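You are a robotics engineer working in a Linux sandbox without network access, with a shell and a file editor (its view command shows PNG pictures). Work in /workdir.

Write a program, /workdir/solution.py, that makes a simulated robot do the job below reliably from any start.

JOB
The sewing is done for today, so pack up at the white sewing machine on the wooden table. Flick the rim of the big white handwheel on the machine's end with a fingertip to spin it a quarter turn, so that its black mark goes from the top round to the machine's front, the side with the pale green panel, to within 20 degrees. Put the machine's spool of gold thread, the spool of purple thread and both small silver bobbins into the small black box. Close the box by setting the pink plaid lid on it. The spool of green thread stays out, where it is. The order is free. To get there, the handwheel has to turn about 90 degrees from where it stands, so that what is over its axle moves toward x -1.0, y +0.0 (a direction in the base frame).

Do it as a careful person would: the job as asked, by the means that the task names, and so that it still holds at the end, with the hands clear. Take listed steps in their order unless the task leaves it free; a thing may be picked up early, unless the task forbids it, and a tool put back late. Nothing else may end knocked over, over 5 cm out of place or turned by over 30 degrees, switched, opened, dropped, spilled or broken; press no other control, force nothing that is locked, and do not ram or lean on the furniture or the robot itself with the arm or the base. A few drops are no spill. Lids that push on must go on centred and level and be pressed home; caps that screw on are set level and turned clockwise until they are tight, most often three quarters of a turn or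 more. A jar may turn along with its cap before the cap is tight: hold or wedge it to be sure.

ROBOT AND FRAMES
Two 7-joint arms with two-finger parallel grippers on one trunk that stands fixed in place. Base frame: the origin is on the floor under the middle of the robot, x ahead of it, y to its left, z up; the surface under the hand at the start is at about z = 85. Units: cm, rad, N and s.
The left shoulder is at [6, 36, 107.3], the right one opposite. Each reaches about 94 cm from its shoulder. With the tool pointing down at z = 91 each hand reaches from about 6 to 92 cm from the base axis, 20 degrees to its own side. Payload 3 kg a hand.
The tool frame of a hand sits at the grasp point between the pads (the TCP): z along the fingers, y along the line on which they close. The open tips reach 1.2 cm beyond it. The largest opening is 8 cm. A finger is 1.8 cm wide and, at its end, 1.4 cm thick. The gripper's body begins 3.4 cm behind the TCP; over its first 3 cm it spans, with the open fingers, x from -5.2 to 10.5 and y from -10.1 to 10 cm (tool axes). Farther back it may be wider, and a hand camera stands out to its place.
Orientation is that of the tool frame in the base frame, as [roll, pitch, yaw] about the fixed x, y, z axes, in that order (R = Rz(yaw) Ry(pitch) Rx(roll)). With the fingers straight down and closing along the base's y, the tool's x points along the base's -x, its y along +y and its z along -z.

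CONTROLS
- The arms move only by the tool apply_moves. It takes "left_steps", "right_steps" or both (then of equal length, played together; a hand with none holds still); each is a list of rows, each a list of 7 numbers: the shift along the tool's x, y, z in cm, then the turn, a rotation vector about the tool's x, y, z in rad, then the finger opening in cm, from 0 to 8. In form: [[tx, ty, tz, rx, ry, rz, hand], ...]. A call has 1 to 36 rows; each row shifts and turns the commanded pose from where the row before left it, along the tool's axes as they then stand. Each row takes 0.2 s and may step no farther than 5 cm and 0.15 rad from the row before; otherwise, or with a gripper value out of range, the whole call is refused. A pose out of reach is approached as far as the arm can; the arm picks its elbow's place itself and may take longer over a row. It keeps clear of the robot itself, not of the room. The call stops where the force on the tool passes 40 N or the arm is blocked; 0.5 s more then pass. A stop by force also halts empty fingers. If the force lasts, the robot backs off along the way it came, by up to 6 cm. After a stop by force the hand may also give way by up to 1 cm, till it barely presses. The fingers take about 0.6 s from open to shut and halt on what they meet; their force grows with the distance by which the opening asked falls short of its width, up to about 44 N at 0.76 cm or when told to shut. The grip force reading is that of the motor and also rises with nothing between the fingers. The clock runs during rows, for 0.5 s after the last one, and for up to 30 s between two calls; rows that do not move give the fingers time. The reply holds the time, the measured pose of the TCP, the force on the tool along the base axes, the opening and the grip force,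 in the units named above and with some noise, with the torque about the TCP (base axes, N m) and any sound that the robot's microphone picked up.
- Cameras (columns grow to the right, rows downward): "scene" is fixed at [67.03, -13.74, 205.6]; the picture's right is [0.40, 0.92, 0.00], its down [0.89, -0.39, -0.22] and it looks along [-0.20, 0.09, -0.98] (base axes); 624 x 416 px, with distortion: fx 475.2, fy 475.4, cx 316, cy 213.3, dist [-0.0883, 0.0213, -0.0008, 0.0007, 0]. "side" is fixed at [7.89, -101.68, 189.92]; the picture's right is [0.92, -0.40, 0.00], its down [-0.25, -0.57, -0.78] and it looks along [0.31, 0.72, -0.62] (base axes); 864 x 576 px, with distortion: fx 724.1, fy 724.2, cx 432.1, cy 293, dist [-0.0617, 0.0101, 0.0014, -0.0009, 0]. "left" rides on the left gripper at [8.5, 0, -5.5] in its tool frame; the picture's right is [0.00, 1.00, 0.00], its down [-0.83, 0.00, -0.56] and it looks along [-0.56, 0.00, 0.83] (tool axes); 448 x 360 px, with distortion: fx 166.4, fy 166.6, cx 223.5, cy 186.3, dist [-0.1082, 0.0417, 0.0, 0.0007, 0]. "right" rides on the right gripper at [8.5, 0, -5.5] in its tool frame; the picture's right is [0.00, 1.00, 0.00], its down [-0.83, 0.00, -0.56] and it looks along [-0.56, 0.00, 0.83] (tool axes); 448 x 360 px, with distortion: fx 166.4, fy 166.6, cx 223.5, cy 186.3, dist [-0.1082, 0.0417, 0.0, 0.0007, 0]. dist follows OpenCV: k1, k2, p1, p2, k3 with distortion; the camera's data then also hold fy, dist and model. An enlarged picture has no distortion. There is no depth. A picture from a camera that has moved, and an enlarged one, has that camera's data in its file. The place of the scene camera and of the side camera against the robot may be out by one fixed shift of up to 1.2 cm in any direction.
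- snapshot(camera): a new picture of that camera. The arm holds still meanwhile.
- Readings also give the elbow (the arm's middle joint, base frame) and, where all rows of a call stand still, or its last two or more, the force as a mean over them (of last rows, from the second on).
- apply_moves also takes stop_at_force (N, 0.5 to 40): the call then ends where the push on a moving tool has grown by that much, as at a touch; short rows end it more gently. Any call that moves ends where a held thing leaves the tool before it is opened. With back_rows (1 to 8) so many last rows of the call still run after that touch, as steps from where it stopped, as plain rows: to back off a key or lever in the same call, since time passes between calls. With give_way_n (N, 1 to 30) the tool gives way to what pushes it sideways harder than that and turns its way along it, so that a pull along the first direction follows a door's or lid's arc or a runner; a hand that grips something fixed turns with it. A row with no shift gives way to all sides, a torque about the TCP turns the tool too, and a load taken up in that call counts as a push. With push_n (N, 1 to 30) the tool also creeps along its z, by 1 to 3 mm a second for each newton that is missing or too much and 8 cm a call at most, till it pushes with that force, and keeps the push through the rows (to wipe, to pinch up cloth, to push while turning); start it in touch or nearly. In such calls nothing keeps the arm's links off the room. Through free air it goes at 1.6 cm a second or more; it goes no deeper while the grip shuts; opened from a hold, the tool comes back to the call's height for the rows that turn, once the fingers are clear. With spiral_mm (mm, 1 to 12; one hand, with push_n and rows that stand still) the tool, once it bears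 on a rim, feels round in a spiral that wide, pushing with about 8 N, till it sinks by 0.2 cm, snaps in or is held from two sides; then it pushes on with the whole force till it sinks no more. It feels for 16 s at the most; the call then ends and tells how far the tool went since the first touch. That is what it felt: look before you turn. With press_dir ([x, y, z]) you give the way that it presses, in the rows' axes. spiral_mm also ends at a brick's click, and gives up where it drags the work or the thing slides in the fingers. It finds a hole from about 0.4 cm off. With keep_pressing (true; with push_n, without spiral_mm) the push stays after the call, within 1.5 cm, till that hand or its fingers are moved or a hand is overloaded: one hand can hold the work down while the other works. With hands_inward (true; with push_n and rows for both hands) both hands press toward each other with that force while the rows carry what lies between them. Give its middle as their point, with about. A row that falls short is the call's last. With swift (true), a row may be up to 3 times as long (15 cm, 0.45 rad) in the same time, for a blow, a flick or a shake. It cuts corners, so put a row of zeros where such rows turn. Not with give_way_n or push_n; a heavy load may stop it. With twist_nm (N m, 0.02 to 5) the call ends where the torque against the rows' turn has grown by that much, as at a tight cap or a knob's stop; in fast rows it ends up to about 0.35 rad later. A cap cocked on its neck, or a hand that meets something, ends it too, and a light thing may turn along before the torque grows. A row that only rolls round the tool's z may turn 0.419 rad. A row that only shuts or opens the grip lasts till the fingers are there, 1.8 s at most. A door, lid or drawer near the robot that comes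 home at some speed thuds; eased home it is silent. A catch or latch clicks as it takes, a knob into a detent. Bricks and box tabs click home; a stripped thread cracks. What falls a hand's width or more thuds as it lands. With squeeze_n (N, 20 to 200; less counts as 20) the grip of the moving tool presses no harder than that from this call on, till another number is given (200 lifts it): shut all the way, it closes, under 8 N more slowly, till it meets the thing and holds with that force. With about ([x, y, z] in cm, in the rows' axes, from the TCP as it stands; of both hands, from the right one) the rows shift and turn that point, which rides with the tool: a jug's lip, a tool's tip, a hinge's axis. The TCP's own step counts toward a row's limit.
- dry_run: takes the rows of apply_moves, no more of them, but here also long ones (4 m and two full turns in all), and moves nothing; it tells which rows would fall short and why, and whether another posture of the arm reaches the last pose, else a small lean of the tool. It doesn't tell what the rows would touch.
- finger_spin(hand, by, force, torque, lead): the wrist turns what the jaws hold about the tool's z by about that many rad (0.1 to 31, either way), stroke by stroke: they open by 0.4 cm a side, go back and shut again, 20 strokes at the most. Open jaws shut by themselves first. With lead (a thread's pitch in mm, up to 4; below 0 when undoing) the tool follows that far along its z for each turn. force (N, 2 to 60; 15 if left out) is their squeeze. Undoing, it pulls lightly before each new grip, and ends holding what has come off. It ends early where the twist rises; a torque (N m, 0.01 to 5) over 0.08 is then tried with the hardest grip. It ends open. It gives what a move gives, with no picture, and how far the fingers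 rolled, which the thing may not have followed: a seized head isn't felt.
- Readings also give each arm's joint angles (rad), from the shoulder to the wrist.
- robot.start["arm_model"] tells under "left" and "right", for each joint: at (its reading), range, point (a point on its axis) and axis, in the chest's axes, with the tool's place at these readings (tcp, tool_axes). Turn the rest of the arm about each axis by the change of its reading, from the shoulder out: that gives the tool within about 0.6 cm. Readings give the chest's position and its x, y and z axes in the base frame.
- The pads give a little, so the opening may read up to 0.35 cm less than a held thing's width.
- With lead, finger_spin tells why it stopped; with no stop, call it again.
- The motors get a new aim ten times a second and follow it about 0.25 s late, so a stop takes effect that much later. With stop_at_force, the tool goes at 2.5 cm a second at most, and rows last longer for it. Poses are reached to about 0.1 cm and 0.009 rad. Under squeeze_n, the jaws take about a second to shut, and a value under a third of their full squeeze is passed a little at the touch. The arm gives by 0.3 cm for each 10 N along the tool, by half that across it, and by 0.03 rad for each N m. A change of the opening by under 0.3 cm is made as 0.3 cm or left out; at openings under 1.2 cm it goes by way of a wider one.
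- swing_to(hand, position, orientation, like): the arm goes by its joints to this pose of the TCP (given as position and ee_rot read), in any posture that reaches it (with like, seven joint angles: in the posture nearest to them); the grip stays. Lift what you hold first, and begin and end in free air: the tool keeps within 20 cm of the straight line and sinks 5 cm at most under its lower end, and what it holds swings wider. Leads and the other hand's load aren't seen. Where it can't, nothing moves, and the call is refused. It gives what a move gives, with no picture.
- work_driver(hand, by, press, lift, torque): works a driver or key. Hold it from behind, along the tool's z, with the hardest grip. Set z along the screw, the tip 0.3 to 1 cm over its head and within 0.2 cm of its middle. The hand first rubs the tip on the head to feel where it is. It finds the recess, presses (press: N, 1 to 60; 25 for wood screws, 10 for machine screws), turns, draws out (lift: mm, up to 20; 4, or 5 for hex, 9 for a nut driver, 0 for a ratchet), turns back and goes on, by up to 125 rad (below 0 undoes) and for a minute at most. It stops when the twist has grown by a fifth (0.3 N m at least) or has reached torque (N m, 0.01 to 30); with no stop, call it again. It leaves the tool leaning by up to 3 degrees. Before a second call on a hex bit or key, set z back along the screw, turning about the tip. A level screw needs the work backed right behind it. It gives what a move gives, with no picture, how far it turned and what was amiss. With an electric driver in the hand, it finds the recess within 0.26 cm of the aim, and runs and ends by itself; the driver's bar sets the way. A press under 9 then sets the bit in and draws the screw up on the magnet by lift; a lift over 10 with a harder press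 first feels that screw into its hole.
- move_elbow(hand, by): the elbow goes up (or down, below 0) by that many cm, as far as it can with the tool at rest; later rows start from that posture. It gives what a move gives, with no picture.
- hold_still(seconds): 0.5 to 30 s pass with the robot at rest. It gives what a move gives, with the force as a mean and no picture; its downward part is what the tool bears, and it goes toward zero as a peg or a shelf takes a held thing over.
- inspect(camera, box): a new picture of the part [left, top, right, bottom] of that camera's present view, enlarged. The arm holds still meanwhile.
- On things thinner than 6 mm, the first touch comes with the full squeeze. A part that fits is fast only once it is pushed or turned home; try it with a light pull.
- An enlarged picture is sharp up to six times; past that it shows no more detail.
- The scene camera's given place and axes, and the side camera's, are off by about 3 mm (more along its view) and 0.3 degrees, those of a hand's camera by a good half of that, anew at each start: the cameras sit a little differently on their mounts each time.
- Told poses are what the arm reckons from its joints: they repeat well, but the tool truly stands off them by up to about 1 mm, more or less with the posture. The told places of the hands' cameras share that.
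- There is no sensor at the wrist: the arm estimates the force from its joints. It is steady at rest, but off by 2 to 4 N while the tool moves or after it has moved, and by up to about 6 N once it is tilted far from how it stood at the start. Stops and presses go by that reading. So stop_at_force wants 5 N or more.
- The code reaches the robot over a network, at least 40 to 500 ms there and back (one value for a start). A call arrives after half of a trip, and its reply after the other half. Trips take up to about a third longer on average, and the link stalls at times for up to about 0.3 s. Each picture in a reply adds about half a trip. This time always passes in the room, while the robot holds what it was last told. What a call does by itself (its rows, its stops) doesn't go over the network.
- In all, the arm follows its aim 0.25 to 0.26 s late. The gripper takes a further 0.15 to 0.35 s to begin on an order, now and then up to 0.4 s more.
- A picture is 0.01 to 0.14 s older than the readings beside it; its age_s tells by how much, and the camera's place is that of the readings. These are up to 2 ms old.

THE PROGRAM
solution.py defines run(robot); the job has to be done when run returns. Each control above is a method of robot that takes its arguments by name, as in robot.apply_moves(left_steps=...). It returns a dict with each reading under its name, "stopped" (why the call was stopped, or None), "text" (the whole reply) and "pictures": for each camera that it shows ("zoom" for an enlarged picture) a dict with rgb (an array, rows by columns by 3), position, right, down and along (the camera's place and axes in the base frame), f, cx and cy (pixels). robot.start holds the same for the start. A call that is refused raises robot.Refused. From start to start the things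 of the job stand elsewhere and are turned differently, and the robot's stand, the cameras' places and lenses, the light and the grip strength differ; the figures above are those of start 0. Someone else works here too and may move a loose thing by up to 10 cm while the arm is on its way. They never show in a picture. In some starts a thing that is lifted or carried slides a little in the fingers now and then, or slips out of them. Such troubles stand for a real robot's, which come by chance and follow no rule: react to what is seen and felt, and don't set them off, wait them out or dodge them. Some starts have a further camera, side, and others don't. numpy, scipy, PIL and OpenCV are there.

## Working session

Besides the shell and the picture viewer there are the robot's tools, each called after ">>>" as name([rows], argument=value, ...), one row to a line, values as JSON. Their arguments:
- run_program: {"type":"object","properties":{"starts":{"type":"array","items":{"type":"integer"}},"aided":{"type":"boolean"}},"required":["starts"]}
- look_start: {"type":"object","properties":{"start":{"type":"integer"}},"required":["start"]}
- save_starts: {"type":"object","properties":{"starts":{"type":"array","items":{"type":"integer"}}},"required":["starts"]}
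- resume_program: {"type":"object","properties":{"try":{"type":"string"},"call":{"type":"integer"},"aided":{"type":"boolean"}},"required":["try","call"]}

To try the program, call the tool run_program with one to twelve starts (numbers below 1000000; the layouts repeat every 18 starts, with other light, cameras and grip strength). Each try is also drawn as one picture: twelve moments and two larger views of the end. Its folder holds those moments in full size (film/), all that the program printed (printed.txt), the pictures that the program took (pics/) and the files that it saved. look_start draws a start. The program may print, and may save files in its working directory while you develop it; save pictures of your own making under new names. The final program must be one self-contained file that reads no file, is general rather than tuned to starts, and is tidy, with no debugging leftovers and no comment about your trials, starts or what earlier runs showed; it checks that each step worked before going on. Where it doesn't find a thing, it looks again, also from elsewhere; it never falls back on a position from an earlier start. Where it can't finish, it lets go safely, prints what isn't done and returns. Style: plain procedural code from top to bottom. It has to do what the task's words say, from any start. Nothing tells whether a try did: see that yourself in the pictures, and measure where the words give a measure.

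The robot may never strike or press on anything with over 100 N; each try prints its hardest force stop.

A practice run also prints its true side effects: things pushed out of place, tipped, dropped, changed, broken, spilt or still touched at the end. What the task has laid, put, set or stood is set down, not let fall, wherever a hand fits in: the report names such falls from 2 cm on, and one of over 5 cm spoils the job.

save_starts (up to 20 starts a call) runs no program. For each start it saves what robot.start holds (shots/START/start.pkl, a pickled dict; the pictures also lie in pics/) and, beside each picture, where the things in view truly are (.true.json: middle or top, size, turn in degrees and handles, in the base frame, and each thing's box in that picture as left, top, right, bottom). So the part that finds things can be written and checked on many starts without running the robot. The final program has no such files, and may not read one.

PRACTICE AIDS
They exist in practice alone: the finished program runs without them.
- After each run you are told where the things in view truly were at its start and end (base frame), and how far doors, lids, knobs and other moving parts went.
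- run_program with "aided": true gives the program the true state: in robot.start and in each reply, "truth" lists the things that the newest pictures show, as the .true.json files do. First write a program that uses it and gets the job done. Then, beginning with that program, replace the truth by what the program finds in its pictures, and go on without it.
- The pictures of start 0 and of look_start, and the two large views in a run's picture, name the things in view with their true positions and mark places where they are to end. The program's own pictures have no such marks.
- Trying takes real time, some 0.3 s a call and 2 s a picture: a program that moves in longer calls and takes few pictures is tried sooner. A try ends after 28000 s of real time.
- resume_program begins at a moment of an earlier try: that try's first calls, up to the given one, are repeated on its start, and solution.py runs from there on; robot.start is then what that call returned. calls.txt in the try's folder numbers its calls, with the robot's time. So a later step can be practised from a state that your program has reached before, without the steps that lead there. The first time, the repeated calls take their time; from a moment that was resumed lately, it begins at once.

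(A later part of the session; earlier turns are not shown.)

>>> run_program(starts=[22,1,5,8,11,12,13,15,16], aided=true)

```text
start 22: the program ran to its end; ended at 560 s after 335 calls; force stops 0; side effects: none; picture: runs/023_start22/film.png
truly, at the start (base frame, cm): handwheel middle [69.0, 1.9, 109.0], turned to -0.0 degrees (shut 0.0, open 360.0); bobbin middle [55.5, 8.6, 85.6], turned 166.0 degrees; black pin box middle [23.8, -8.8, 87.6], turned -152.0 degrees; bobbin middle [31.3, 24.9, 85.6], turned 1.0 degrees; gold topstitching thread middle [71.5, 10.0, 116.6], turned -90.0 degrees; thread spool middle [31.7, -19.3, 87.1], turned -65.0 degrees; plaid box lid middle [25.1, 6.0, 86.2], turned -4.0 degrees; stitch dial middle [58.5, 11.7, 107.2], turned to -40.0 degrees (shut -40.0, open 40.0)
truly, at the end (base frame, cm): handwheel middle [69.0, 1.9, 109.0], turned to 90.5 degrees (shut 0.0, open 360.0); bobbin middle [25.7, -6.6, 86.0], turned 108.0 degrees; black pin box middle [23.6, -9.0, 87.6], turned -153.0 degrees; bobbin middle [26.7, -8.6, 86.0], turned -72.0 degrees; gold topstitching thread middle [23.6, -7.6, 87.5], turned -109.0 degrees; thread spool middle [23.5, -10.4, 87.5], turned -68.0 degrees; plaid box lid middle [23.6, 0.3, 86.2], turned -11.0 degrees; start and stop key middle [61.4, 37.0, 104.0], slid to -0.0 (shut 0.0, open 0.2)
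truly, parts that move: handwheel turns from 0 (shut) to 360 (open) degrees: -0 at the start, -0 to 90.5 on the way, 90.5 at the end; stitch dial turns from -40 (shut) to 40 (open) degrees: -40 at the start, -40 to -40 on the way, -40 at the end; presser foot lever turns from 0 (shut) to 45 (open) degrees: 0 at the start, 0 to 0 on the way, 0 at the end; start and stop key slides from 0 (shut) to 2 (open) mm: -0 at the start, -0 to -0 on the way, -0 at the end; sewing machine power key slides from 0 (shut) to 2 (open) mm: -0 at the start, -0 to -0 on the way, -0 at the end; iron heat dial turns from 0 (shut) to 270 (open) degrees: 0 at the start, 0 to 0 on the way, 0 at the end
   calib left [ 8.52 -0.04 -5.41] 0.69
   calib right [ 8.55  0.05 -5.63] 0.65
   SEARCH t 22.3 #12 gold(72,10|0.38) box(24,-9|0.53) lid(25,6|0.60) green(35,-30|0.87) spool(32,-19|0.65) bobbin(56,9|0.66) bobbin(31,25|0.51)
   wheel -3 (8) score 0.42 moved [-0.1  0.1 -0. ] err [-0.02  0.12 -0.03] -0.0
   wheel 92 (7) score 0.41 moved [-0. -0. -0.] err [-0.03  0.11 -0.06] 90.5
   elbow 3.7 -> 7.1 
   elbow 4.6 -> 8.5 
   elbow 3.4 -> 6.6 
   gripped yaw -2.9 lean 0.30 l bobbin rel [-0.  0.  1.] tilt 0 w 1.95 at [31.6 25.  86.6] t 88.3 
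   set aside l bobbin rel [-0.  -0.   1.1] tilt 0 w 1.95 at [40.3 15.2 86.6] t 96.1 
   gripped yaw 0.0 lean 0.42 l bobbin rel [ 0.  -0.   1.2] tilt 0 w 1.95 at [55.1  8.6 86.7] t 170.6 
   set aside l bobbin rel [0.  0.1 1.2] tilt 0 w 1.95 at [43.6 15.  86.7] t 179.3 
   gripped yaw -0.8 lean 0.20 l gold rel [0.3 0.  1.7] tilt 1 w 2.48 at [ 71.5  10.  118.4] t 266.4 
   lifted l gold rel [0.4 0.  2.4] tilt 1 w 2.48 at [ 71.5  10.  127.5] t 269.1 
   set aside l gold rel [0.3 0.  3. ] tilt 5 w 2.45 at [44.3  9.  90.2] t 276.1 stopped in row 4 (left hand): the force on the tool changed 
   seen purple [ 31.7 -19.4  85. ] -> [ 31.7 -19.3  85. ] score 0.64 err 0.03 t 322.8 #44
   set aside l purple rel [0. 0. 2.] tilt 0 w 2.51 at [ 40.3 -15.   89.1] t 346.9 
   seen lid [25.1  6.  85. ] -> [23.6  0.3 85. ] score 0.47 err 0.02 t 396.1 #57
   no way to reach lid [23.57929059  0.28998573 85.        ]
   SEARCH t 409.6 #66 gold(24,-7|0.73) spool(35,-30|0.68 ERR 22.8) spool(23,-10|0.48) bobbin(26,-6|0.59)
   SEARCH t 436.3 #74 box(24,-9|0.54) lid(24,0|0.57) green(35,-30|0.84)
   no way to reach lid [23.72173567  0.31355209 85.        ]
   SEARCH t 463.1 #82 box(24,-9|0.46) lid(24,0|0.54) green(35,-30|0.85)
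   no way to reach lid [23.78156008  0.3439465  85.        ]
   SEARCH t 490.4 #90 spool(35,-30|0.67 ERR 22.8) bobbin(26,-7|0.54)
   SEARCH t 516.0 #98 box(24,-9|0.55) lid(24,0|0.55) green(35,-30|0.85)
   no way to reach lid [23.7281644   0.34204246 85.        ]
   SEARCH t 542.5 #106 box(24,-9|0.47) lid(24,0|0.53) green(35,-30|0.85)
   no way to reach lid [23.78800153  0.28405761 85.        ]
Not done: the lid onto the box.
t 559.4 [('s', -0.8, -1.2), ('s', 0.6, 1.3), ('b', 2.9, -1.1), ('b', 3.0, 1.2)]

start 1: the program ran to its end; ended at 685 s after 454 calls; force stops 0; side effects: none; picture: runs/023_start1/film.png
truly, at the start (base frame, cm): handwheel middle [74.0, 1.9, 109.0], turned to -0.0 degrees (shut 0.0, open 360.0); bobbin middle [47.9, 10.9, 85.6], turned 25.0 degrees; black pin box middle [41.5, -4.0, 87.6], turned 100.0 degrees; bobbin middle [59.1, 23.9, 85.6], turned -102.0 degrees; gold topstitching thread middle [76.5, 10.0, 116.6], turned -90.0 degrees; thread spool middle [51.7, -36.9, 87.1], turned -115.0 degrees; plaid box lid middle [49.5, 21.6, 86.2], turned -59.0 degrees
truly, at the end (base frame, cm): handwheel middle [74.0, 1.9, 109.0], turned to 86.0 degrees (shut 0.0, open 360.0); bobbin middle [51.9, -2.0, 86.2], turned 65.0 degrees; black pin box middle [40.9, -3.3, 87.6], turned 98.0 degrees; bobbin middle [41.5, -0.2, 86.0], turned -91.0 degrees; gold topstitching thread middle [39.6, -3.0, 87.5], turned -35.0 degrees; thread spool middle [42.3, -4.0, 87.5], turned -108.0 degrees; plaid box lid middle [41.0, -3.3, 89.6], turned -82.0 degrees
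truly, parts that move: handwheel turns from 0 (shut) to 360 (open) degrees: -0 at the start, -0 to 86 on the way, 86 at the end; stitch dial turns from -40 (shut) to 40 (open) degrees: -40 at the start, -40 to -40 on the way, -40 at the end; sewing machine power key slides from 0 (shut) to 2 (open) mm: -0 at the start, -0 to -0 on the way, -0 at the end; iron heat dial turns from 0 (shut) to 270 (open) degrees: 0 at the start, 0 to 0 on the way, 0 at the end; presser foot lever turns from 0 (shut) to 45 (open) degrees: 0 at the start, 0 to 0 on the way, 0 at the end; presser foot slides from 0 (shut) to 10 (open) mm: 0 at the start, 0 to 0 on the way, 0 at the end
ox(41,-4|0.60) lid(50,21|0.45) purple(51,-37|0.91) green(40,-30|0.84) bobbin(52,-2|0.50)
   GONE bobbin [51.7 -1.8 85. ] 203.0
   SEARCH t 216.9 #53 gold(77,10|0.31) box(41,-4|0.54) lid(50,21|0.43) purple(52,-37|0.87) green(40,-30|0.85)
   SEARCH t 245.8 #61 gold(77,10|0.31) box(42,-4|0.57) lid(50,21|0.45) purple(52,-37|0.86) spool(40,-30|0.67 ERR 13.7)
   wall score 0.32 box err 0.07 t 275.9 #63
   gripped yaw -1.0 lean 0.42 l gold rel [0.7 0.  1.5] tilt 0 w 2.57 at [ 76.5   9.9 118.2] t 307.1 
   set aside l gold rel [0.7 0.1 1.5] tilt 0 w 2.48 at [49.4  6.  88.8] t 316.0 stopped in row 5 (left hand): the force on the tool changed 
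   held gold rel [-0.    0.01  0.02] tilt 0.03 score 0.43 err 0.10 t 335.0 #70
   down l gold rel [-0.  -0.   2.1] tilt 0 w 2.48 at [40.5 -3.5 89.6] t 342.6 stopped in row 13 (left hand): the force on the tool changed
   SEARCH t 402.9 #89 box(41,-3|0.59) lid(50,22|0.45) green(40,-30|0.84) bobbin(52,-2|0.51)
   GONE bobbin [51.7 -1.8 85. ] 425.4
   SEARCH t 439.3 #99 box(41,-3|0.55) lid(50,21|0.42) green(40,-30|0.85) bobbin(52,-2|0.36)
   GONE bobbin [51.7 -2.1 85. ] 462.4
   SEARCH t 475.9 #109 box(41,-3|0.56) lid(50,21|0.46) spool(40,-30|0.66 ERR 25.8)
   SEARCH t 497.9 #117 box(41,-3|0.58) lid(50,21|0.45) green(40,-30|0.83) bobbin(52,-2|0.50)
   seen bobbin [51.7 -1.9 85. ] -> [52.2 -2.  85. ] score 0.39 err 0.41 t 517.8 #118
   take failed r bobbin rel [ 0.4 -0.1  1.6] tilt 54 w 3.5 at [52.3 -1.9 87.8] t 521.4 stopped in row 8 (right hand): the force on the tool changed
   GONE bobbin [52.2 -2.  85. ] 536.0
   SEARCH t 548.5 #129 box(41,-3|0.54) lid(50,21|0.43) green(40,-30|0.84) bobbin(52,-2|0.36)
   GONE bobbin [51.6 -2.1 85. ] 570.0
   SEARCH t 583.3 #139 box(41,-3|0.56) lid(50,21|0.46) spool(40,-30|0.66 ERR 25.8)
   elbow 4.7 -> 7.0 
   SEARCH t 606.2 #147 box(41,-3|0.59) lid(50,22|0.45) green(40,-30|0.83) bobbin(52,-2|0.48)
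   seen bobbin [51.7 -1.9 85. ] -> [52.3 -1.9 85. ] score 0.39 err 0.41 t 625.1 #148
   take failed r bobbin rel [ 0.4 -0.   1.7] tilt 54 w 3.5 at [52.3 -2.  87.9] t 628.4 stopped in row 7 (right hand): the force on the tool changed
   lid width 6.76
   MOVE FAILED left 670.9 [ 0.7 -0.5 -0. ] [41.2 -3.5 92.5 -1.4 -0.1  0.1] elbow [16.79, 25.29, 136.21] : the held thing left the tool; the commanded pose i
   wall score 0.34 box err 0.42 t 675.6 #158
   lid on: z 0.09 tilt 0.013 score 0.57 [-0.3  0.2]
Not done: both bobbins into the box.
t 684.6 [('s', -0.9, -1.3), ('s', 0.6, 1.3), ('b', 3.0, -0.9)]

start 5: the program ran to its end; ended at 342 s after 258 calls; force stops 1, the hardest at 40 N; side effects: none; picture: runs/023_start5/film.png
truly, at the start (base frame, cm): handwheel middle [69.0, 6.9, 109.0], turned to -0.0 degrees (shut 0.0, open 360.0); bobbin middle [27.9, 19.7, 85.6], turned -94.0 degrees; black pin box middle [22.0, -5.4, 87.6], turned -95.0 degrees; bobbin middle [55.3, 12.2, 85.6], turned 40.0 degrees; gold topstitching thread middle [71.5, 15.0, 116.6], turned -90.0 degrees; thread spool middle [39.5, -4.7, 87.1], turned -160.0 degrees; plaid box lid middle [38.1, 12.6, 86.2], turned 171.0 degrees; stitch dial middle [58.5, 16.7, 107.2], turned to -40.0 degrees (shut -40.0, open 40.0); presser foot lever middle [62.0, 34.9, 103.2], turned to 0.0 degrees (shut 0.0, open 45.0)
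truly, at the end (base frame, cm): handwheel middle [69.0, 6.9, 109.0], turned to 82.1 degrees (shut 0.0, open 360.0); bobbin middle [23.2, -2.4, 86.0], turned -103.0 degrees; black pin box middle [21.7, -5.2, 87.6], turned -95.0 degrees; bobbin middle [20.5, -2.2, 86.0], turned 113.0 degrees; gold topstitching thread middle [20.5, -4.6, 87.5], turned -19.0 degrees; thread spool middle [22.8, -6.3, 87.5], turned -165.0 degrees; plaid box lid middle [21.7, -5.2, 89.6], turned 85.0 degrees; stitch dial middle [58.5, 16.7, 107.2], turned to -40.0 degrees (shut -40.0, open 40.0)
truly, parts that move: handwheel turns from 0 (shut) to 360 (open) degrees: -0 at the start, -0 to 82.1 on the way, 82.1 at the end; stitch dial turns from -40 (shut) to 40 (open) degrees: -40 at the start, -40 to -40 on the way, -40 at the end; presser foot lever turns from 0 (shut) to 45 (open) degrees: 0 at the start, 0 to 0 on the way, 0 at the end; start and stop key slides from 0 (shut) to 2 (open) mm: -0 at the start, -0 to -0 on the way, -0 at the end; sewing machine power key slides from 0 (shut) to 2 (open) mm: -0 at the start, -0 to -0 on the way, -0 at the end
   calib left [ 8.3   0.07 -5.44] 0.63
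   calib right [ 8.4   0.18 -5.45] 0.61
   SEARCH t 16.9 #12 gold(72,15|0.48) box(22,-6|0.43) lid(38,12|0.55) purple(40,-5|0.88) green(35,-25|0.84) bobbin(55,12|0.65) bobbin(28,20|0.48)
   wheel -2 (7) score 0.40 moved [0. 0. 0.] err [0.07 0.01 0.01] -0.0
   MOVE FAILED right 41.4 [-0.4 -0.2  4.8] [ 65.1   6.  109.2   0.    0.    1.6] elbow [23.39, -27.4, 133.6] ): the force on the tool passed its limit at 40 N (t
   wheel 45 (6) score 0.42 moved [ 0.  0. -0.] err [0.08 0.03 0.  ] 45.4
   wheel 83 (7) score 0.40 moved [-0. -0. -0.] err [ 0.05 -0.   -0.01] 82.1
   set aside r bobbin rel [ 0.2 -0.   0.8] tilt 0 w 1.91 at [30.1  3.  86.4] t 71.7 
   gripped yaw 0.0 lean 0.30 l bobbin rel [0.1 0.1 1.1] tilt 0 w 1.94 at [55.  12.2 86.6] t 129.6 
   set aside l bobbin rel [ 0.1 -0.   1.1] tilt 0 w 1.94 at [37.7  3.  86.6] t 137.3 stopped in row 6 (left hand): the force on the tool changed 
   gripped yaw -1.3 lean 0.20 l gold rel [0.3 0.  1.8] tilt 0 w 2.49 at [ 71.5  15.1 118.4] t 216.3 
   set aside l gold rel [ 0.3 -0.   1.8] tilt 0 w 2.49 at [38.4  3.  88.9] t 224.7 
   lid width 6.7
   elbow 2.0 -> 14.0 
   MOVE FAILED left 328.2 [ 0.2 -0.3 -0. ] [22.  -5.4 92.7 -1.7 -0.1  0.1] elbow [9.31, 28.8, 138.99] : the held thing left the tool; the commanded pose i
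   lid on: z 0.07 tilt 0.022 score 0.61 [-0.3  0.3]
All done.
t 342.1 [('s', -0.9, -1.1), ('s', 0.5, 1.3), ('b', 2.9, -1.2), ('b', 2.9, 1.4)]

start 8: the program ran to its end; ended at 347 s after 256 calls; force stops 0; side effects: none; picture: runs/023_start8/film.png
truly, at the start (base frame, cm): handwheel middle [69.0, 1.9, 109.0], turned to -0.0 degrees (shut 0.0, open 360.0); bobbin middle [39.8, 26.7, 85.6], turned 76.0 degrees; black pin box middle [40.9, -1.1, 87.6], turned 77.0 degrees; bobbin middle [35.8, 22.5, 85.6], turned 90.0 degrees; gold topstitching thread middle [71.5, 10.0, 116.6], turned -90.0 degrees; thread spool middle [30.0, -10.8, 87.1], turned -76.0 degrees; plaid box lid middle [26.3, 9.4, 86.2], turned -160.0 degrees; stitch dial middle [58.5, 11.7, 107.2], turned to -40.0 degrees (shut -40.0, open 40.0); presser foot lever middle [62.0, 29.9, 103.2], turned to 0.0 degrees (shut 0.0, open 45.0); start and stop key middle [61.4, 37.0, 104.0], slid to -0.0 (shut 0.0, open 0.2); sewing machine middle [67.9, 22.4, 102.2], turned -90.0 degrees
truly, at the end (base frame, cm): handwheel middle [69.0, 1.9, 109.0], turned to 89.6 degrees (shut 0.0, open 360.0); bobbin middle [42.8, 1.2, 86.0], turned -4.0 degrees; black pin box middle [41.1, -1.5, 87.6], turned 77.0 degrees; bobbin middle [40.2, 1.8, 86.0], turned 96.0 degrees; gold topstitching thread middle [42.5, -1.1, 87.5], turned -103.0 degrees; thread spool middle [39.8, -2.1, 87.5], turned -88.0 degrees; plaid box lid middle [41.1, -1.5, 89.6], turned -103.0 degrees; start and stop key middle [61.4, 37.0, 104.0], slid to -0.0 (shut 0.0, open 0.2)
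truly, parts that move: handwheel turns from 0 (shut) to 360 (open) degrees: -0 at the start, -0 to 99.7 on the way, 89.6 at the end; stitch dial turns from -40 (shut) to 40 (open) degrees: -40 at the start, -40 to -40 on the way, -40 at the end; presser foot lever turns from 0 (shut) to 45 (open) degrees: 0 at the start, 0 to 0 on the way, 0 at the end; start and stop key slides from 0 (shut) to 2 (open) mm: -0 at the start, -0 to -0 on the way, -0 at the end; presser foot slides from 0 (shut) to 10 (open) mm: 0 at the start, 0 to 0 on the way, 0 at the end; sewing machine power key slides from 0 (shut) to 2 (open) mm: -0 at the start, -0 to -0 on the way, -0 at the end
   calib left [ 8.77  0.18 -5.73] 0.59
   calib right [ 8.43  0.07 -5.5 ] 0.61
   SEARCH t 15.8 #12 gold(71,10|0.38) box(41,-1|0.54) lid(26,9|0.55) green(35,-30|0.80) spool(30,-11|0.60) bobbin(40,27|0.49) bobbin(36,22|0.44)
   wheel -3 (6) score 0.38 moved [ 0.3 -0.  -0.1] err [ 0.05 -0.02 -0.1 ] -0.0
   wheel 102 (6) score 0.38 moved [-0. -0. -0.] err [ 0.05 -0.03 -0.12] 99.7
   wheel 90 (6) score 0.37 moved [-0.  0.  0.] err [ 0.04 -0.02 -0.09] 89.6
   elbow 4.7 -> 8.2 
   GONE bobbin [35.8 22.5 85. ] 64.7
   SEARCH t 113.2 #33 gold(71,10|0.38) box(41,-1|0.59) lid(26,9|0.41) purple(30,-11|0.83) spool(35,-30|0.64 ERR 19.9) bobbin(38,15|0.47)
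   gripped yaw -1.3 lean 0.20 l gold rel [ 0.2 -0.1  1.8] tilt 1 w 2.48 at [ 71.5  10.2 118.4] t 204.5 
   set aside l gold rel [ 0.2 -0.1  1.7] tilt 1 w 2.48 at [44.3  9.1 88.9] t 213.4 
   spot purple [-1.   1.2  0.  89.6] margin 0.2
   lid width 6.66
   over r lid rel [0.  0.  1.4] tilt 7 w 6.62 at [40.3 -0.4 94.4] t 329.0 
   lid on: z 0.04 tilt 0.005 score 0.59 [ 0.2 -0.3]
All done.
t 347.2 [('s', 0.7, -1.3), ('s', -0.9, 1.2), ('b', 3.0, 1.7), ('b', 3.1, -1.0)]

start 11: the program ran to its end; ended at 473 s after 334 calls; force stops 0; side effects: none; picture: runs/023_start11/film.png
truly, at the start (base frame, cm): handwheel middle [74.0, 6.9, 109.0], turned to -0.0 degrees (shut 0.0, open 360.0); bobbin middle [36.0, 24.0, 85.6], turned 39.0 degrees; black pin box middle [40.3, -8.8, 87.6], turned -72.0 degrees; bobbin middle [40.6, 23.4, 85.6], turned 105.0 degrees; gold topstitching thread middle [76.5, 15.0, 116.6], turned -90.0 degrees; thread spool middle [31.9, -19.8, 87.1], turned -143.0 degrees; plaid box lid middle [27.2, 2.1, 86.2], turned 9.0 degrees
truly, at the end (base frame, cm): handwheel middle [74.0, 6.9, 109.0], turned to 95.5 degrees (shut 0.0, open 360.0); bobbin middle [37.8, -6.1, 86.0], turned 62.0 degrees; black pin box middle [39.9, -8.6, 87.6], turned -73.0 degrees; bobbin middle [40.6, -5.3, 86.0], turned 98.0 degrees; gold topstitching thread middle [38.5, -8.3, 87.5], turned -62.0 degrees; thread spool middle [41.3, -9.2, 87.5], turned -154.0 degrees; plaid box lid middle [39.9, -8.6, 89.6], turned -72.0 degrees
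truly, parts that move: handwheel turns from 0 (shut) to 360 (open) degrees: -0 at the start, -0 to 95.5 on the way, 95.5 at the end; stitch dial turns from -40 (shut) to 40 (open) degrees: -40 at the start, -40 to -40 on the way, -40 at the end; iron heat dial turns from 0 (shut) to 270 (open) degrees: 0 at the start, 0 to 0 on the way, 0 at the end; presser foot lever turns from 0 (shut) to 45 (open) degrees: 0 at the start, 0 to 0 on the way, 0 at the end
   calib left [ 8.34 -0.03 -5.28] 0.62
   calib right [ 8.45  0.02 -5.29] 0.67
   SEARCH t 15.2 #12 gold(76,15|0.38) box(40,-9|0.58) lid(27,2|0.51) green(40,-25|0.88) spool(32,-20|0.71) bobbin(40,23|0.47) bobbin(36,24|0.43)
   wheel -2 (7) score 0.39 moved [ 0.2 -0.1 -0.1] err [ 0.09  0.05 -0.06] -0.0
   wheel 97 (7) score 0.39 moved [-0. -0.  0.] err [ 0.04  0.03 -0.05] 95.5
   elbow 4.0 -> 15.6 
   gripped yaw -2.9 lean 0.20 l bobbin rel [-0.1 -0.   0.9] tilt 1 w 1.91 at [36.3 24.  86.5] t 66.5 
   set aside l bobbin rel [-0.1  0.   1. ] tilt 1 w 1.91 at [41.3 15.1 86.5] t 72.7 
   lifted l bobbin rel [ 0.  -0.   1.1] tilt 0 w 1.91 at [40.6 23.4 99. ] t 86.9 
   GONE bobbin [41. 15. 85.] 120.8
   SEARCH t 133.4 #33 gold(76,15|0.38) box(40,-9|0.57) lid(27,2|0.42) purple(32,-20|0.89) spool(40,-25|0.67 ERR 9.7) bobbin(41,15|0.47)
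   GONE bobbin [41.  15.1 85. ] 162.5
   SEARCH t 178.0 #43 gold(76,15|0.38) box(40,-9|0.64) lid(27,2|0.52) purple(32,-20|0.90) green(40,-25|0.87) bobbin(41,15|0.49)
   gripped yaw -0.8 lean 0.30 l gold rel [0.5 0.  1.7] tilt 0 w 2.48 at [ 76.5  15.  118.3] t 277.0 
   set aside l gold rel [ 0.6 -0.   1.6] tilt 0 w 2.48 at [49.4 15.  88.8] t 286.4 
   MOVE FAILED left 303.7 [ 1.3 11.8 -0. ] [ 47.   -6.6 103.    0.3   0.    0. ] elbow [3.6, 18.3, 134.6] : the held thing left the tool; the commanded pose i
   TRAVEL FAILED left [ 47.   -6.6 103.    0.3   0.    0. ] False
   PUT DOWN left gold 313.7
   SEARCH t 328.2 #67 box(40,-9|0.62) lid(27,2|0.55) green(40,-25|0.88) gold(48,10|0.88) spool(32,-20|0.70)
   seen purple [ 31.9 -19.8  85. ] -> [ 31.9 -19.8  85. ] score 0.64 err 0.03 t 378.4 #74
   set aside l purple rel [-0.1  0.   2. ] tilt 0 w 2.48 at [ 33.4 -18.   89.1] t 397.1 
   lid width 6.73
   wall score 0.33 box err 0.44 t 463.7 #93
   lid on: z 0.07 tilt 0.017 score 0.62 [-0.4  0.2]
All done.
t 472.9 [('s', -1.0, -1.2), ('s', 0.6, 1.3), ('b', 2.9, -1.6), ('b', 3.0, 1.2)]

start 12: the program ran to its end; ended at 402 s after 285 calls; force stops 0; side effects: none; picture: runs/023_start12/film.png
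truly, at the start (base frame, cm): handwheel middle [69.0, 6.9, 109.0], turned to -0.0 degrees (shut 0.0, open 360.0); bobbin middle [50.1, 12.7, 85.6], turned -96.0 degrees; black pin box middle [27.2, -9.4, 87.6], turned -22.0 degrees; bobbin middle [43.2, 5.5, 85.6], turned -18.0 degrees; gold topstitching thread middle [71.5, 15.0, 116.6], turned -90.0 degrees; thread spool middle [38.4, -32.5, 87.1], turned -94.0 degrees; plaid box lid middle [27.8, 4.1, 86.2], turned 7.0 degrees; stitch dial middle [58.5, 16.7, 107.2], turned to -40.0 degrees (shut -40.0, open 40.0); presser foot lever middle [62.0, 34.9, 103.2], turned to 0.0 degrees (shut 0.0, open 45.0); sewing machine middle [67.9, 27.4, 102.2], turned -90.0 degrees
truly, at the end (base frame, cm): handwheel middle [69.0, 6.9, 109.0], turned to 89.1 degrees (shut 0.0, open 360.0); bobbin middle [23.9, -9.3, 86.0], turned 149.0 degrees; black pin box middle [26.9, -9.5, 87.6], turned -22.0 degrees; bobbin middle [24.9, -6.8, 86.0], turned -116.0 degrees; gold topstitching thread middle [26.0, -10.5, 87.5], turned -126.0 degrees; thread spool middle [28.3, -8.5, 87.5], turned 56.0 degrees; plaid box lid middle [26.9, -9.4, 89.6], turned -22.0 degrees; stitch dial middle [58.5, 16.7, 107.2], turned to -40.0 degrees (shut -40.0, open 40.0); start and stop key middle [61.4, 42.0, 104.0], slid to -0.0 (shut 0.0, open 0.2)
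truly, parts that move: handwheel turns from 0 (shut) to 360 (open) degrees: -0 at the start, -0 to 89.1 on the way, 89.1 at the end; stitch dial turns from -40 (shut) to 40 (open) degrees: -40 at the start, -40 to -40 on the way, -40 at the end; presser foot lever turns from 0 (shut) to 45 (open) degrees: 0 at the start, 0 to 0 on the way, 0 at the end; start and stop key slides from 0 (shut) to 2 (open) mm: -0 at the start, -0 to -0 on the way, -0 at the end; iron heat dial turns from 0 (shut) to 270 (open) degrees: 0 at the start, 0 to 0 on the way, 0 at the end; presser foot slides from 0 (shut) to 10 (open) mm: 0 at the start, 0 to 0 on the way, 0 at the end; sewing machine power key slides from 0 (shut) to 2 (open) mm: -0 at the start, -0 to -0 on the way, -0 at the end
   calib left [ 8.58  0.3  -5.6 ] 0.63
   calib right [ 8.56 -0.11 -5.64] 0.61
   SEARCH t 15.1 #12 gold(71,15|0.44) box(27,-9|0.51) lid(28,4|0.52) purple(38,-32|0.85) green(35,-25|0.80) bobbin(50,12|0.55) bobbin(43,5|0.49)
   wheel -3 (7) score 0.36 moved [ 0.3  0.2 -0. ] err [ 0.01  0.05 -0.03] -0.0
   wheel 90 (6) score 0.35 moved [ 0.  0. -0.] err [ 0.01  0.07 -0.06] 89.1
   held bobbin rel [-0.54 -0.01  0.43] tilt 0.04 score 0.48 err 0.63 t 65.2 #17
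   gripped yaw -1.6 lean 0.20 l gold rel [ 0.2 -0.   1.8] tilt 0 w 2.52 at [ 71.5  15.2 118.4] t 155.8 
   set aside l gold rel [0.2 0.  1.8] tilt 0 w 2.52 at [44.2 15.  88.9] t 164.9 
   down l gold rel [-0.1 -0.   2.2] tilt 0 w 2.48 at [27.  -9.9 89.7] t 192.7 stopped in row 13 (left hand): the force on the tool changed
   gripped yaw -1.6 lean 0.20 r purple rel [0.3 0.1 1.8] tilt 0 w 2.52 at [ 38.3 -32.4  88.9] t 224.3 
   PUT DOWN right purple 226.5
   SEARCH t 249.0 #50 lid(28,4|0.53) gold(26,-10|0.82) spool(38,-30|0.64) spool(35,-25|0.62 ERR 6.5) bobbin(25,-6|0.47)
   seen purple [ 38.2 -30.5  85. ] -> [ 38.3 -30.5  85. ] score 0.65 err 0.01 t 267.0 #50
   SEARCH t 285.1 #60 box(27,-9|0.57) lid(28,4|0.55) green(35,-25|0.81) purple(38,-31|0.81)
   set aside r purple rel [-0.1  0.   2. ] tilt 0 w 2.52 at [ 38.3 -15.   89.1] t 319.6 
   held purple rel [ 0.02  0.   -0.02] tilt 0.02 score 0.45 err 0.04 t 340.7 #66
   lid width 6.72
   MOVE FAILED left 376.7 [0. 0. 0.] [27.8  4.2 99.   0.1  0.   0. ] elbow [-10.98, 27.58, 133.9] : the held thing left the tool; the commanded pose i
   lifted l lid rel [-0.  -0.1  1.9] tilt 0 w 6.68 at [27.8  4.2 99. ] t 376.7 stopped in row 2 (left hand): the held thing left the tool; 
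   held lid rel [0.09 0.02 0.76] tilt 0.02 score 0.59 err 0.19 t 377.8 #72
   held lid rel [0.08 0.01 0.86] tilt 0.02 score 0.58 err 0.21 t 381.9 #74
   held lid rel [0.14 0.01 0.91] tilt 0.12 score 0.58 err 0.22 t 385.5 #76
   held lid rel [0.08 0.03 1.  ] tilt 0.01 score 0.58 err 0.14 t 393.4 #77
   lid on: z 0.02 tilt 0.020 score 0.62 [-0.3 -0.3]
All done.
t 402.4 [('s', -0.9, -1.3), ('s', 0.4, 1.3), ('b', 2.8, -1.6), ('b', 2.9, 1.0)]

start 13: the program ran to its end; ended at 310 s after 226 calls; force stops 0; side effects: none; picture: runs/023_start13/film.png
truly, at the start (base frame, cm): handwheel middle [79.0, 1.9, 109.0], turned to -0.0 degrees (shut 0.0, open 360.0); bobbin middle [49.1, -4.2, 85.6], turned -4.0 degrees; black pin box middle [36.5, -12.4, 87.6], turned -42.0 degrees; bobbin middle [42.3, 19.7, 85.6], turned -105.0 degrees; gold topstitching thread middle [81.5, 10.0, 116.6], turned -90.0 degrees; thread spool middle [34.7, -3.7, 87.1], turned 27.0 degrees; plaid box lid middle [32.6, 10.0, 86.2], turned 75.0 degrees
truly, at the end (base frame, cm): handwheel middle [79.0, 1.9, 109.0], turned to 95.7 degrees (shut 0.0, open 360.0); bobbin middle [33.7, -11.7, 86.0], turned 2.0 degrees; black pin box middle [36.9, -12.4, 87.6], turned -42.0 degrees; bobbin middle [35.5, -9.7, 86.0], turned 127.0 degrees; gold topstitching thread middle [37.5, -11.2, 87.5], turned -30.0 degrees; thread spool middle [37.0, -14.1, 87.5], turned 14.0 degrees; plaid box lid middle [36.9, -12.4, 89.6], turned 138.0 degrees
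truly, parts that move: handwheel turns from 0 (shut) to 360 (open) degrees: -0 at the start, -0 to 95.7 on the way, 95.7 at the end; stitch dial turns from -40 (shut) to 40 (open) degrees: -40 at the start, -40 to -40 on the way, -40 at the end; presser foot lever turns from 0 (shut) to 45 (open) degrees: 0 at the start, 0 to 0 on the way, 0 at the end
   calib left [ 8.77 -0.13 -5.82] 0.62
   calib right [ 8.39  0.06 -5.48] 0.65
   SEARCH t 15.3 #12 gold(82,10|0.35) box(37,-12|0.59) lid(33,10|0.57) purple(35,-4|0.90) green(45,-30|0.86) bobbin(49,-4|0.52) bobbin(42,20|0.44)
   wheel -2 (7) score 0.41 moved [-0.3  0.2  0. ] err [0.02 0.12 0.01] -0.0
   wheel 97 (7) score 0.41 moved [-0. -0. -0.] err [-0.01  0.08 -0.  ] 95.7
   seen bobbin [49.1 -4.2 85. ] -> [52.9  3.3 85. ] score 0.44 err 0.09 t 92.4 #23
   wall score 0.35 box err 0.05 t 133.8 #32
   gripped yaw -3.1 lean 0.55 l gold rel [-0.8 -0.   1.3] tilt 0 w 2.57 at [ 81.5  10.  118.2] t 181.9 
   set aside l gold rel [-0.7 -0.   1.3] tilt 8 w 2.57 at [54.4  9.  88.8] t 190.3 stopped in row 6 (left hand): the force on the tool changed 
   spot purple [-1.   1.2  0.  89.6] margin 0.2
   lid width 6.8
   wall score 0.30 box err 0.39 t 299.6 #58
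   lid on: z -0.04 tilt 0.012 score 0.65 [0.4 0. ]
All done.
t 309.8 [('s', 0.4, -1.3), ('s', -1.2, 1.2), ('b', 2.8, 1.7), ('b', 2.9, -1.0)]

start 15: the program ran to its end; ended at 432 s after 285 calls; force stops 0; side effects: none; picture: runs/023_start15/film.png
truly, at the start (base frame, cm): handwheel middle [74.0, 6.9, 109.0], turned to -0.0 degrees (shut 0.0, open 360.0); bobbin middle [41.4, 18.5, 85.6], turned -62.0 degrees; black pin box middle [28.6, -10.2, 87.6], turned -130.0 degrees; bobbin middle [46.7, 24.9, 85.6], turned -74.0 degrees; gold topstitching thread middle [76.5, 15.0, 116.6], turned -90.0 degrees; thread spool middle [35.8, -26.6, 87.1], turned 116.0 degrees; plaid box lid middle [29.7, 7.9, 86.2], turned -101.0 degrees; stitch dial middle [63.5, 16.7, 107.2], turned to -40.0 degrees (shut -40.0, open 40.0)
truly, at the end (base frame, cm): handwheel middle [74.0, 6.9, 109.0], turned to 94.1 degrees (shut 0.0, open 360.0); bobbin middle [31.6, -8.2, 86.0], turned -103.0 degrees; black pin box middle [28.6, -9.7, 87.6], turned -130.0 degrees; bobbin middle [29.7, -6.7, 86.0], turned -67.0 degrees; gold topstitching thread middle [28.2, -8.4, 87.5], turned -114.0 degrees; thread spool middle [28.9, -11.0, 87.5], turned 67.0 degrees; plaid box lid middle [28.6, -9.8, 89.6], turned -130.0 degrees
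truly, parts that move: handwheel turns from 0 (shut) to 360 (open) degrees: -0 at the start, -0 to 94.1 on the way, 94.1 at the end; stitch dial turns from -40 (shut) to 40 (open) degrees: -40 at the start, -40 to -40 on the way, -40 at the end; iron heat dial turns from 0 (shut) to 270 (open) degrees: 0 at the start, 0 to 0 on the way, 0 at the end; presser foot lever turns from 0 (shut) to 45 (open) degrees: 0 at the start, 0 to 0 on the way, 0 at the end
   calib left [ 8.55 -0.19 -5.62] 0.65
   calib right [ 8.54 -0.16 -5.56] 0.63
   SEARCH t 17.9 #12 gold(76,15|0.43) box(29,-10|0.54) lid(30,8|0.54) purple(36,-27|0.84) green(40,-25|0.81) bobbin(47,25|0.49) bobbin(41,18|0.49)
   wheel -3 (6) score 0.37 moved [0.4 0.1 0.1] err [-0.    0.02  0.06] -0.0
   wheel 96 (6) score 0.38 moved [-0. -0. -0.] err [-0.01  0.01  0.04] 94.1
   gripped yaw -0.8 lean 0.30 l gold rel [ 0.3 -0.1  1.7] tilt 0 w 2.48 at [ 76.4  15.2 118.3] t 172.7 
   set aside l gold rel [0.2 0.  1.7] tilt 0 w 2.48 at [49.4 15.  88.8] t 182.1 
   MOVE FAILED left 201.6 [ 7.  13.5 -0. ] [ 34.1 -14.4 103.   -0.7   0.    0. ] elbow [9.8, 30.99, 139.4] : the held thing left the tool; the commanded pose i
   TRAVEL FAILED left [ 34.1 -14.4 103.   -0.7   0.    0. ] False
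   PUT DOWN left gold 215.2
   SEARCH t 232.6 #45 box(29,-10|0.47) lid(30,8|0.53) gold(44,6|0.83) spool(40,-25|0.63 ERR 4.5) spool(36,-27|0.60)
   down l gold rel [-0.2 -0.1  2.4] tilt 0 w 2.46 at [28.  -9.2 89.9] t 282.6 stopped in row 13 (left hand): the force on the tool changed
   seen green [ 40. -25.  85.] -> [ 40. -25.  85.] score 0.63 err 0.00 t 302.5 #52
   seen purple [ 35.8 -26.6  85. ] -> [ 35.8 -26.6  85. ] score 0.67 err 0.04 t 309.4 #54
   gripped yaw 0.0 lean 0.20 r purple rel [-0.3  0.   1.8] tilt 0 w 2.52 at [ 35.9 -26.6  88.9] t 328.3 
   set aside r purple rel [-0.3  0.   1.8] tilt 0 w 2.52 at [ 41.3 -15.   89. ] t 335.4 
   lid width 6.74
   wall score 0.33 box err 0.31 t 420.2 #73
   lid on: z -0.01 tilt 0.023 score 0.59 [-0.1  0.5]
All done.
t 431.4 [('s', -0.8, -1.0), ('s', 0.7, 1.2), ('b', 3.1, -1.3), ('b', 3.1, 1.1)]

start 16: the program ran to its end; ended at 395 s after 268 calls; force stops 0; side effects: none; picture: runs/023_start16/film.png
truly, at the start (base frame, cm): handwheel middle [69.0, 1.9, 109.0], turned to -0.0 degrees (shut 0.0, open 360.0); bobbin middle [55.6, 31.3, 85.6], turned 42.0 degrees; black pin box middle [22.9, -3.1, 87.6], turned -93.0 degrees; bobbin middle [34.5, 0.5, 85.6], turned 138.0 degrees; gold topstitching thread middle [71.5, 10.0, 116.6], turned -90.0 degrees; thread spool middle [44.7, -32.2, 87.1], turned 159.0 degrees; plaid box lid middle [29.8, 13.1, 86.2], turned -147.0 degrees
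truly, at the end (base frame, cm): handwheel middle [69.0, 1.9, 109.0], turned to 90.1 degrees (shut 0.0, open 360.0); bobbin middle [21.8, -0.7, 86.0], turned 42.0 degrees; black pin box middle [23.2, -3.7, 87.6], turned -93.0 degrees; bobbin middle [24.4, -0.9, 86.0], turned 168.0 degrees; gold topstitching thread middle [21.9, -3.0, 87.5], turned -101.0 degrees; thread spool middle [24.3, -4.4, 87.5], turned 157.0 degrees; plaid box lid middle [23.2, -3.7, 89.6], turned -93.0 degrees
truly, parts that move: handwheel turns from 0 (shut) to 360 (open) degrees: -0 at the start, -0 to 98.3 on the way, 90.1 at the end; stitch dial turns from -40 (shut) to 40 (open) degrees: -40 at the start, -40 to -40 on the way, -40 at the end; presser foot lever turns from 0 (shut) to 45 (open) degrees: 0 at the start, 0 to 0 on the way, 0 at the end; iron heat dial turns from 0 (shut) to 270 (open) degrees: 0 at the start, 0 to 0 on the way, 0 at the end; sewing machine power key slides from 0 (shut) to 2 (open) mm: -0 at the start, -0 to -0 on the way, -0 at the end
   calib left [ 8.66 -0.04 -5.54] 0.68
   calib right [ 8.58 -0.06 -5.64] 0.57
   SEARCH t 19.7 #12 gold(71,10|0.39) box(23,-3|0.50) lid(30,13|0.49) purple(45,-32|0.86) green(35,-30|0.85) bobbin(55,31|0.65) bobbin(34,0|0.47)
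   wheel -3 (7) score 0.42 moved [ 0.2  0.1 -0.1] err [ 0.01  0.05 -0.05] -0.0
   wheel 100 (6) score 0.42 moved [-0. -0. -0.] err [-0.    0.01 -0.08] 98.3
   wheel 91 (7) score 0.41 moved [-0.  0. -0.] err [-0.02  0.03 -0.11] 90.1
   gripped yaw 0.0 lean 0.42 l bobbin rel [-0.1 -0.1  1.1] tilt 0 w 1.95 at [55.1 31.4 86.6] t 113.2 
   set aside l bobbin rel [-0.   0.   1.2] tilt 0 w 1.95 at [43.5  6.  86.7] t 121.6 
   gripped yaw -1.3 lean 0.20 l gold rel [ 0.3 -0.1  1.7] tilt 0 w 2.48 at [ 71.5  10.1 118.4] t 198.7 
   MOVE FAILED left 204.1 [-2.2  0.7 11.3] [44.3  9.  97.9 -1.3  0.1 -0.2] elbow [0.81, 36.69, 139.51] ): the held thing left the tool; the commanded pose 
   TRAVEL FAILED left [44.3  9.  97.9 -1.3  0.1 -0.2] False
   PUT DOWN left gold 212.1
   SEARCH t 225.9 #44 lid(30,13|0.57) purple(45,-32|0.87) gold(45,12|0.84) spool(35,-30|0.67 ERR 10.1) bobbin(24,0|0.44)
   SEARCH t 257.2 #52 box(23,-3|0.56) lid(30,13|0.54) gold(45,12|0.87) purple(45,-32|0.85) green(35,-30|0.84)
   down r purple rel [-0.  0.  2.] tilt 0 w 2.51 at [24.  -4.2 89.5] t 338.9 stopped in row 13 (right hand): the force on the tool change
   lid width 6.67
   MOVE FAILED right 379.1 [-0.6  0.6  0. ] [22.9 -3.5 92.8  1.5  0.1 -0.1] elbow [1.29, -34.51, 139.59] ): the held thing left the tool; the commanded pose 
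   seat r lid rel [-0.  -0.   1.5] tilt 0 w 6.7 at [23.2 -3.7 91. ] t 383.4 stopped in row 3 (right hand): the held thing left the tool;
   lid on: z 0.03 tilt 0.012 score 0.64 [ 0.3 -0.2]
All done.
t 394.6 [('s', 0.6, 1.3), ('s', -0.6, -1.1), ('b', 2.9, -1.0), ('b', 2.9, 1.6)]
```

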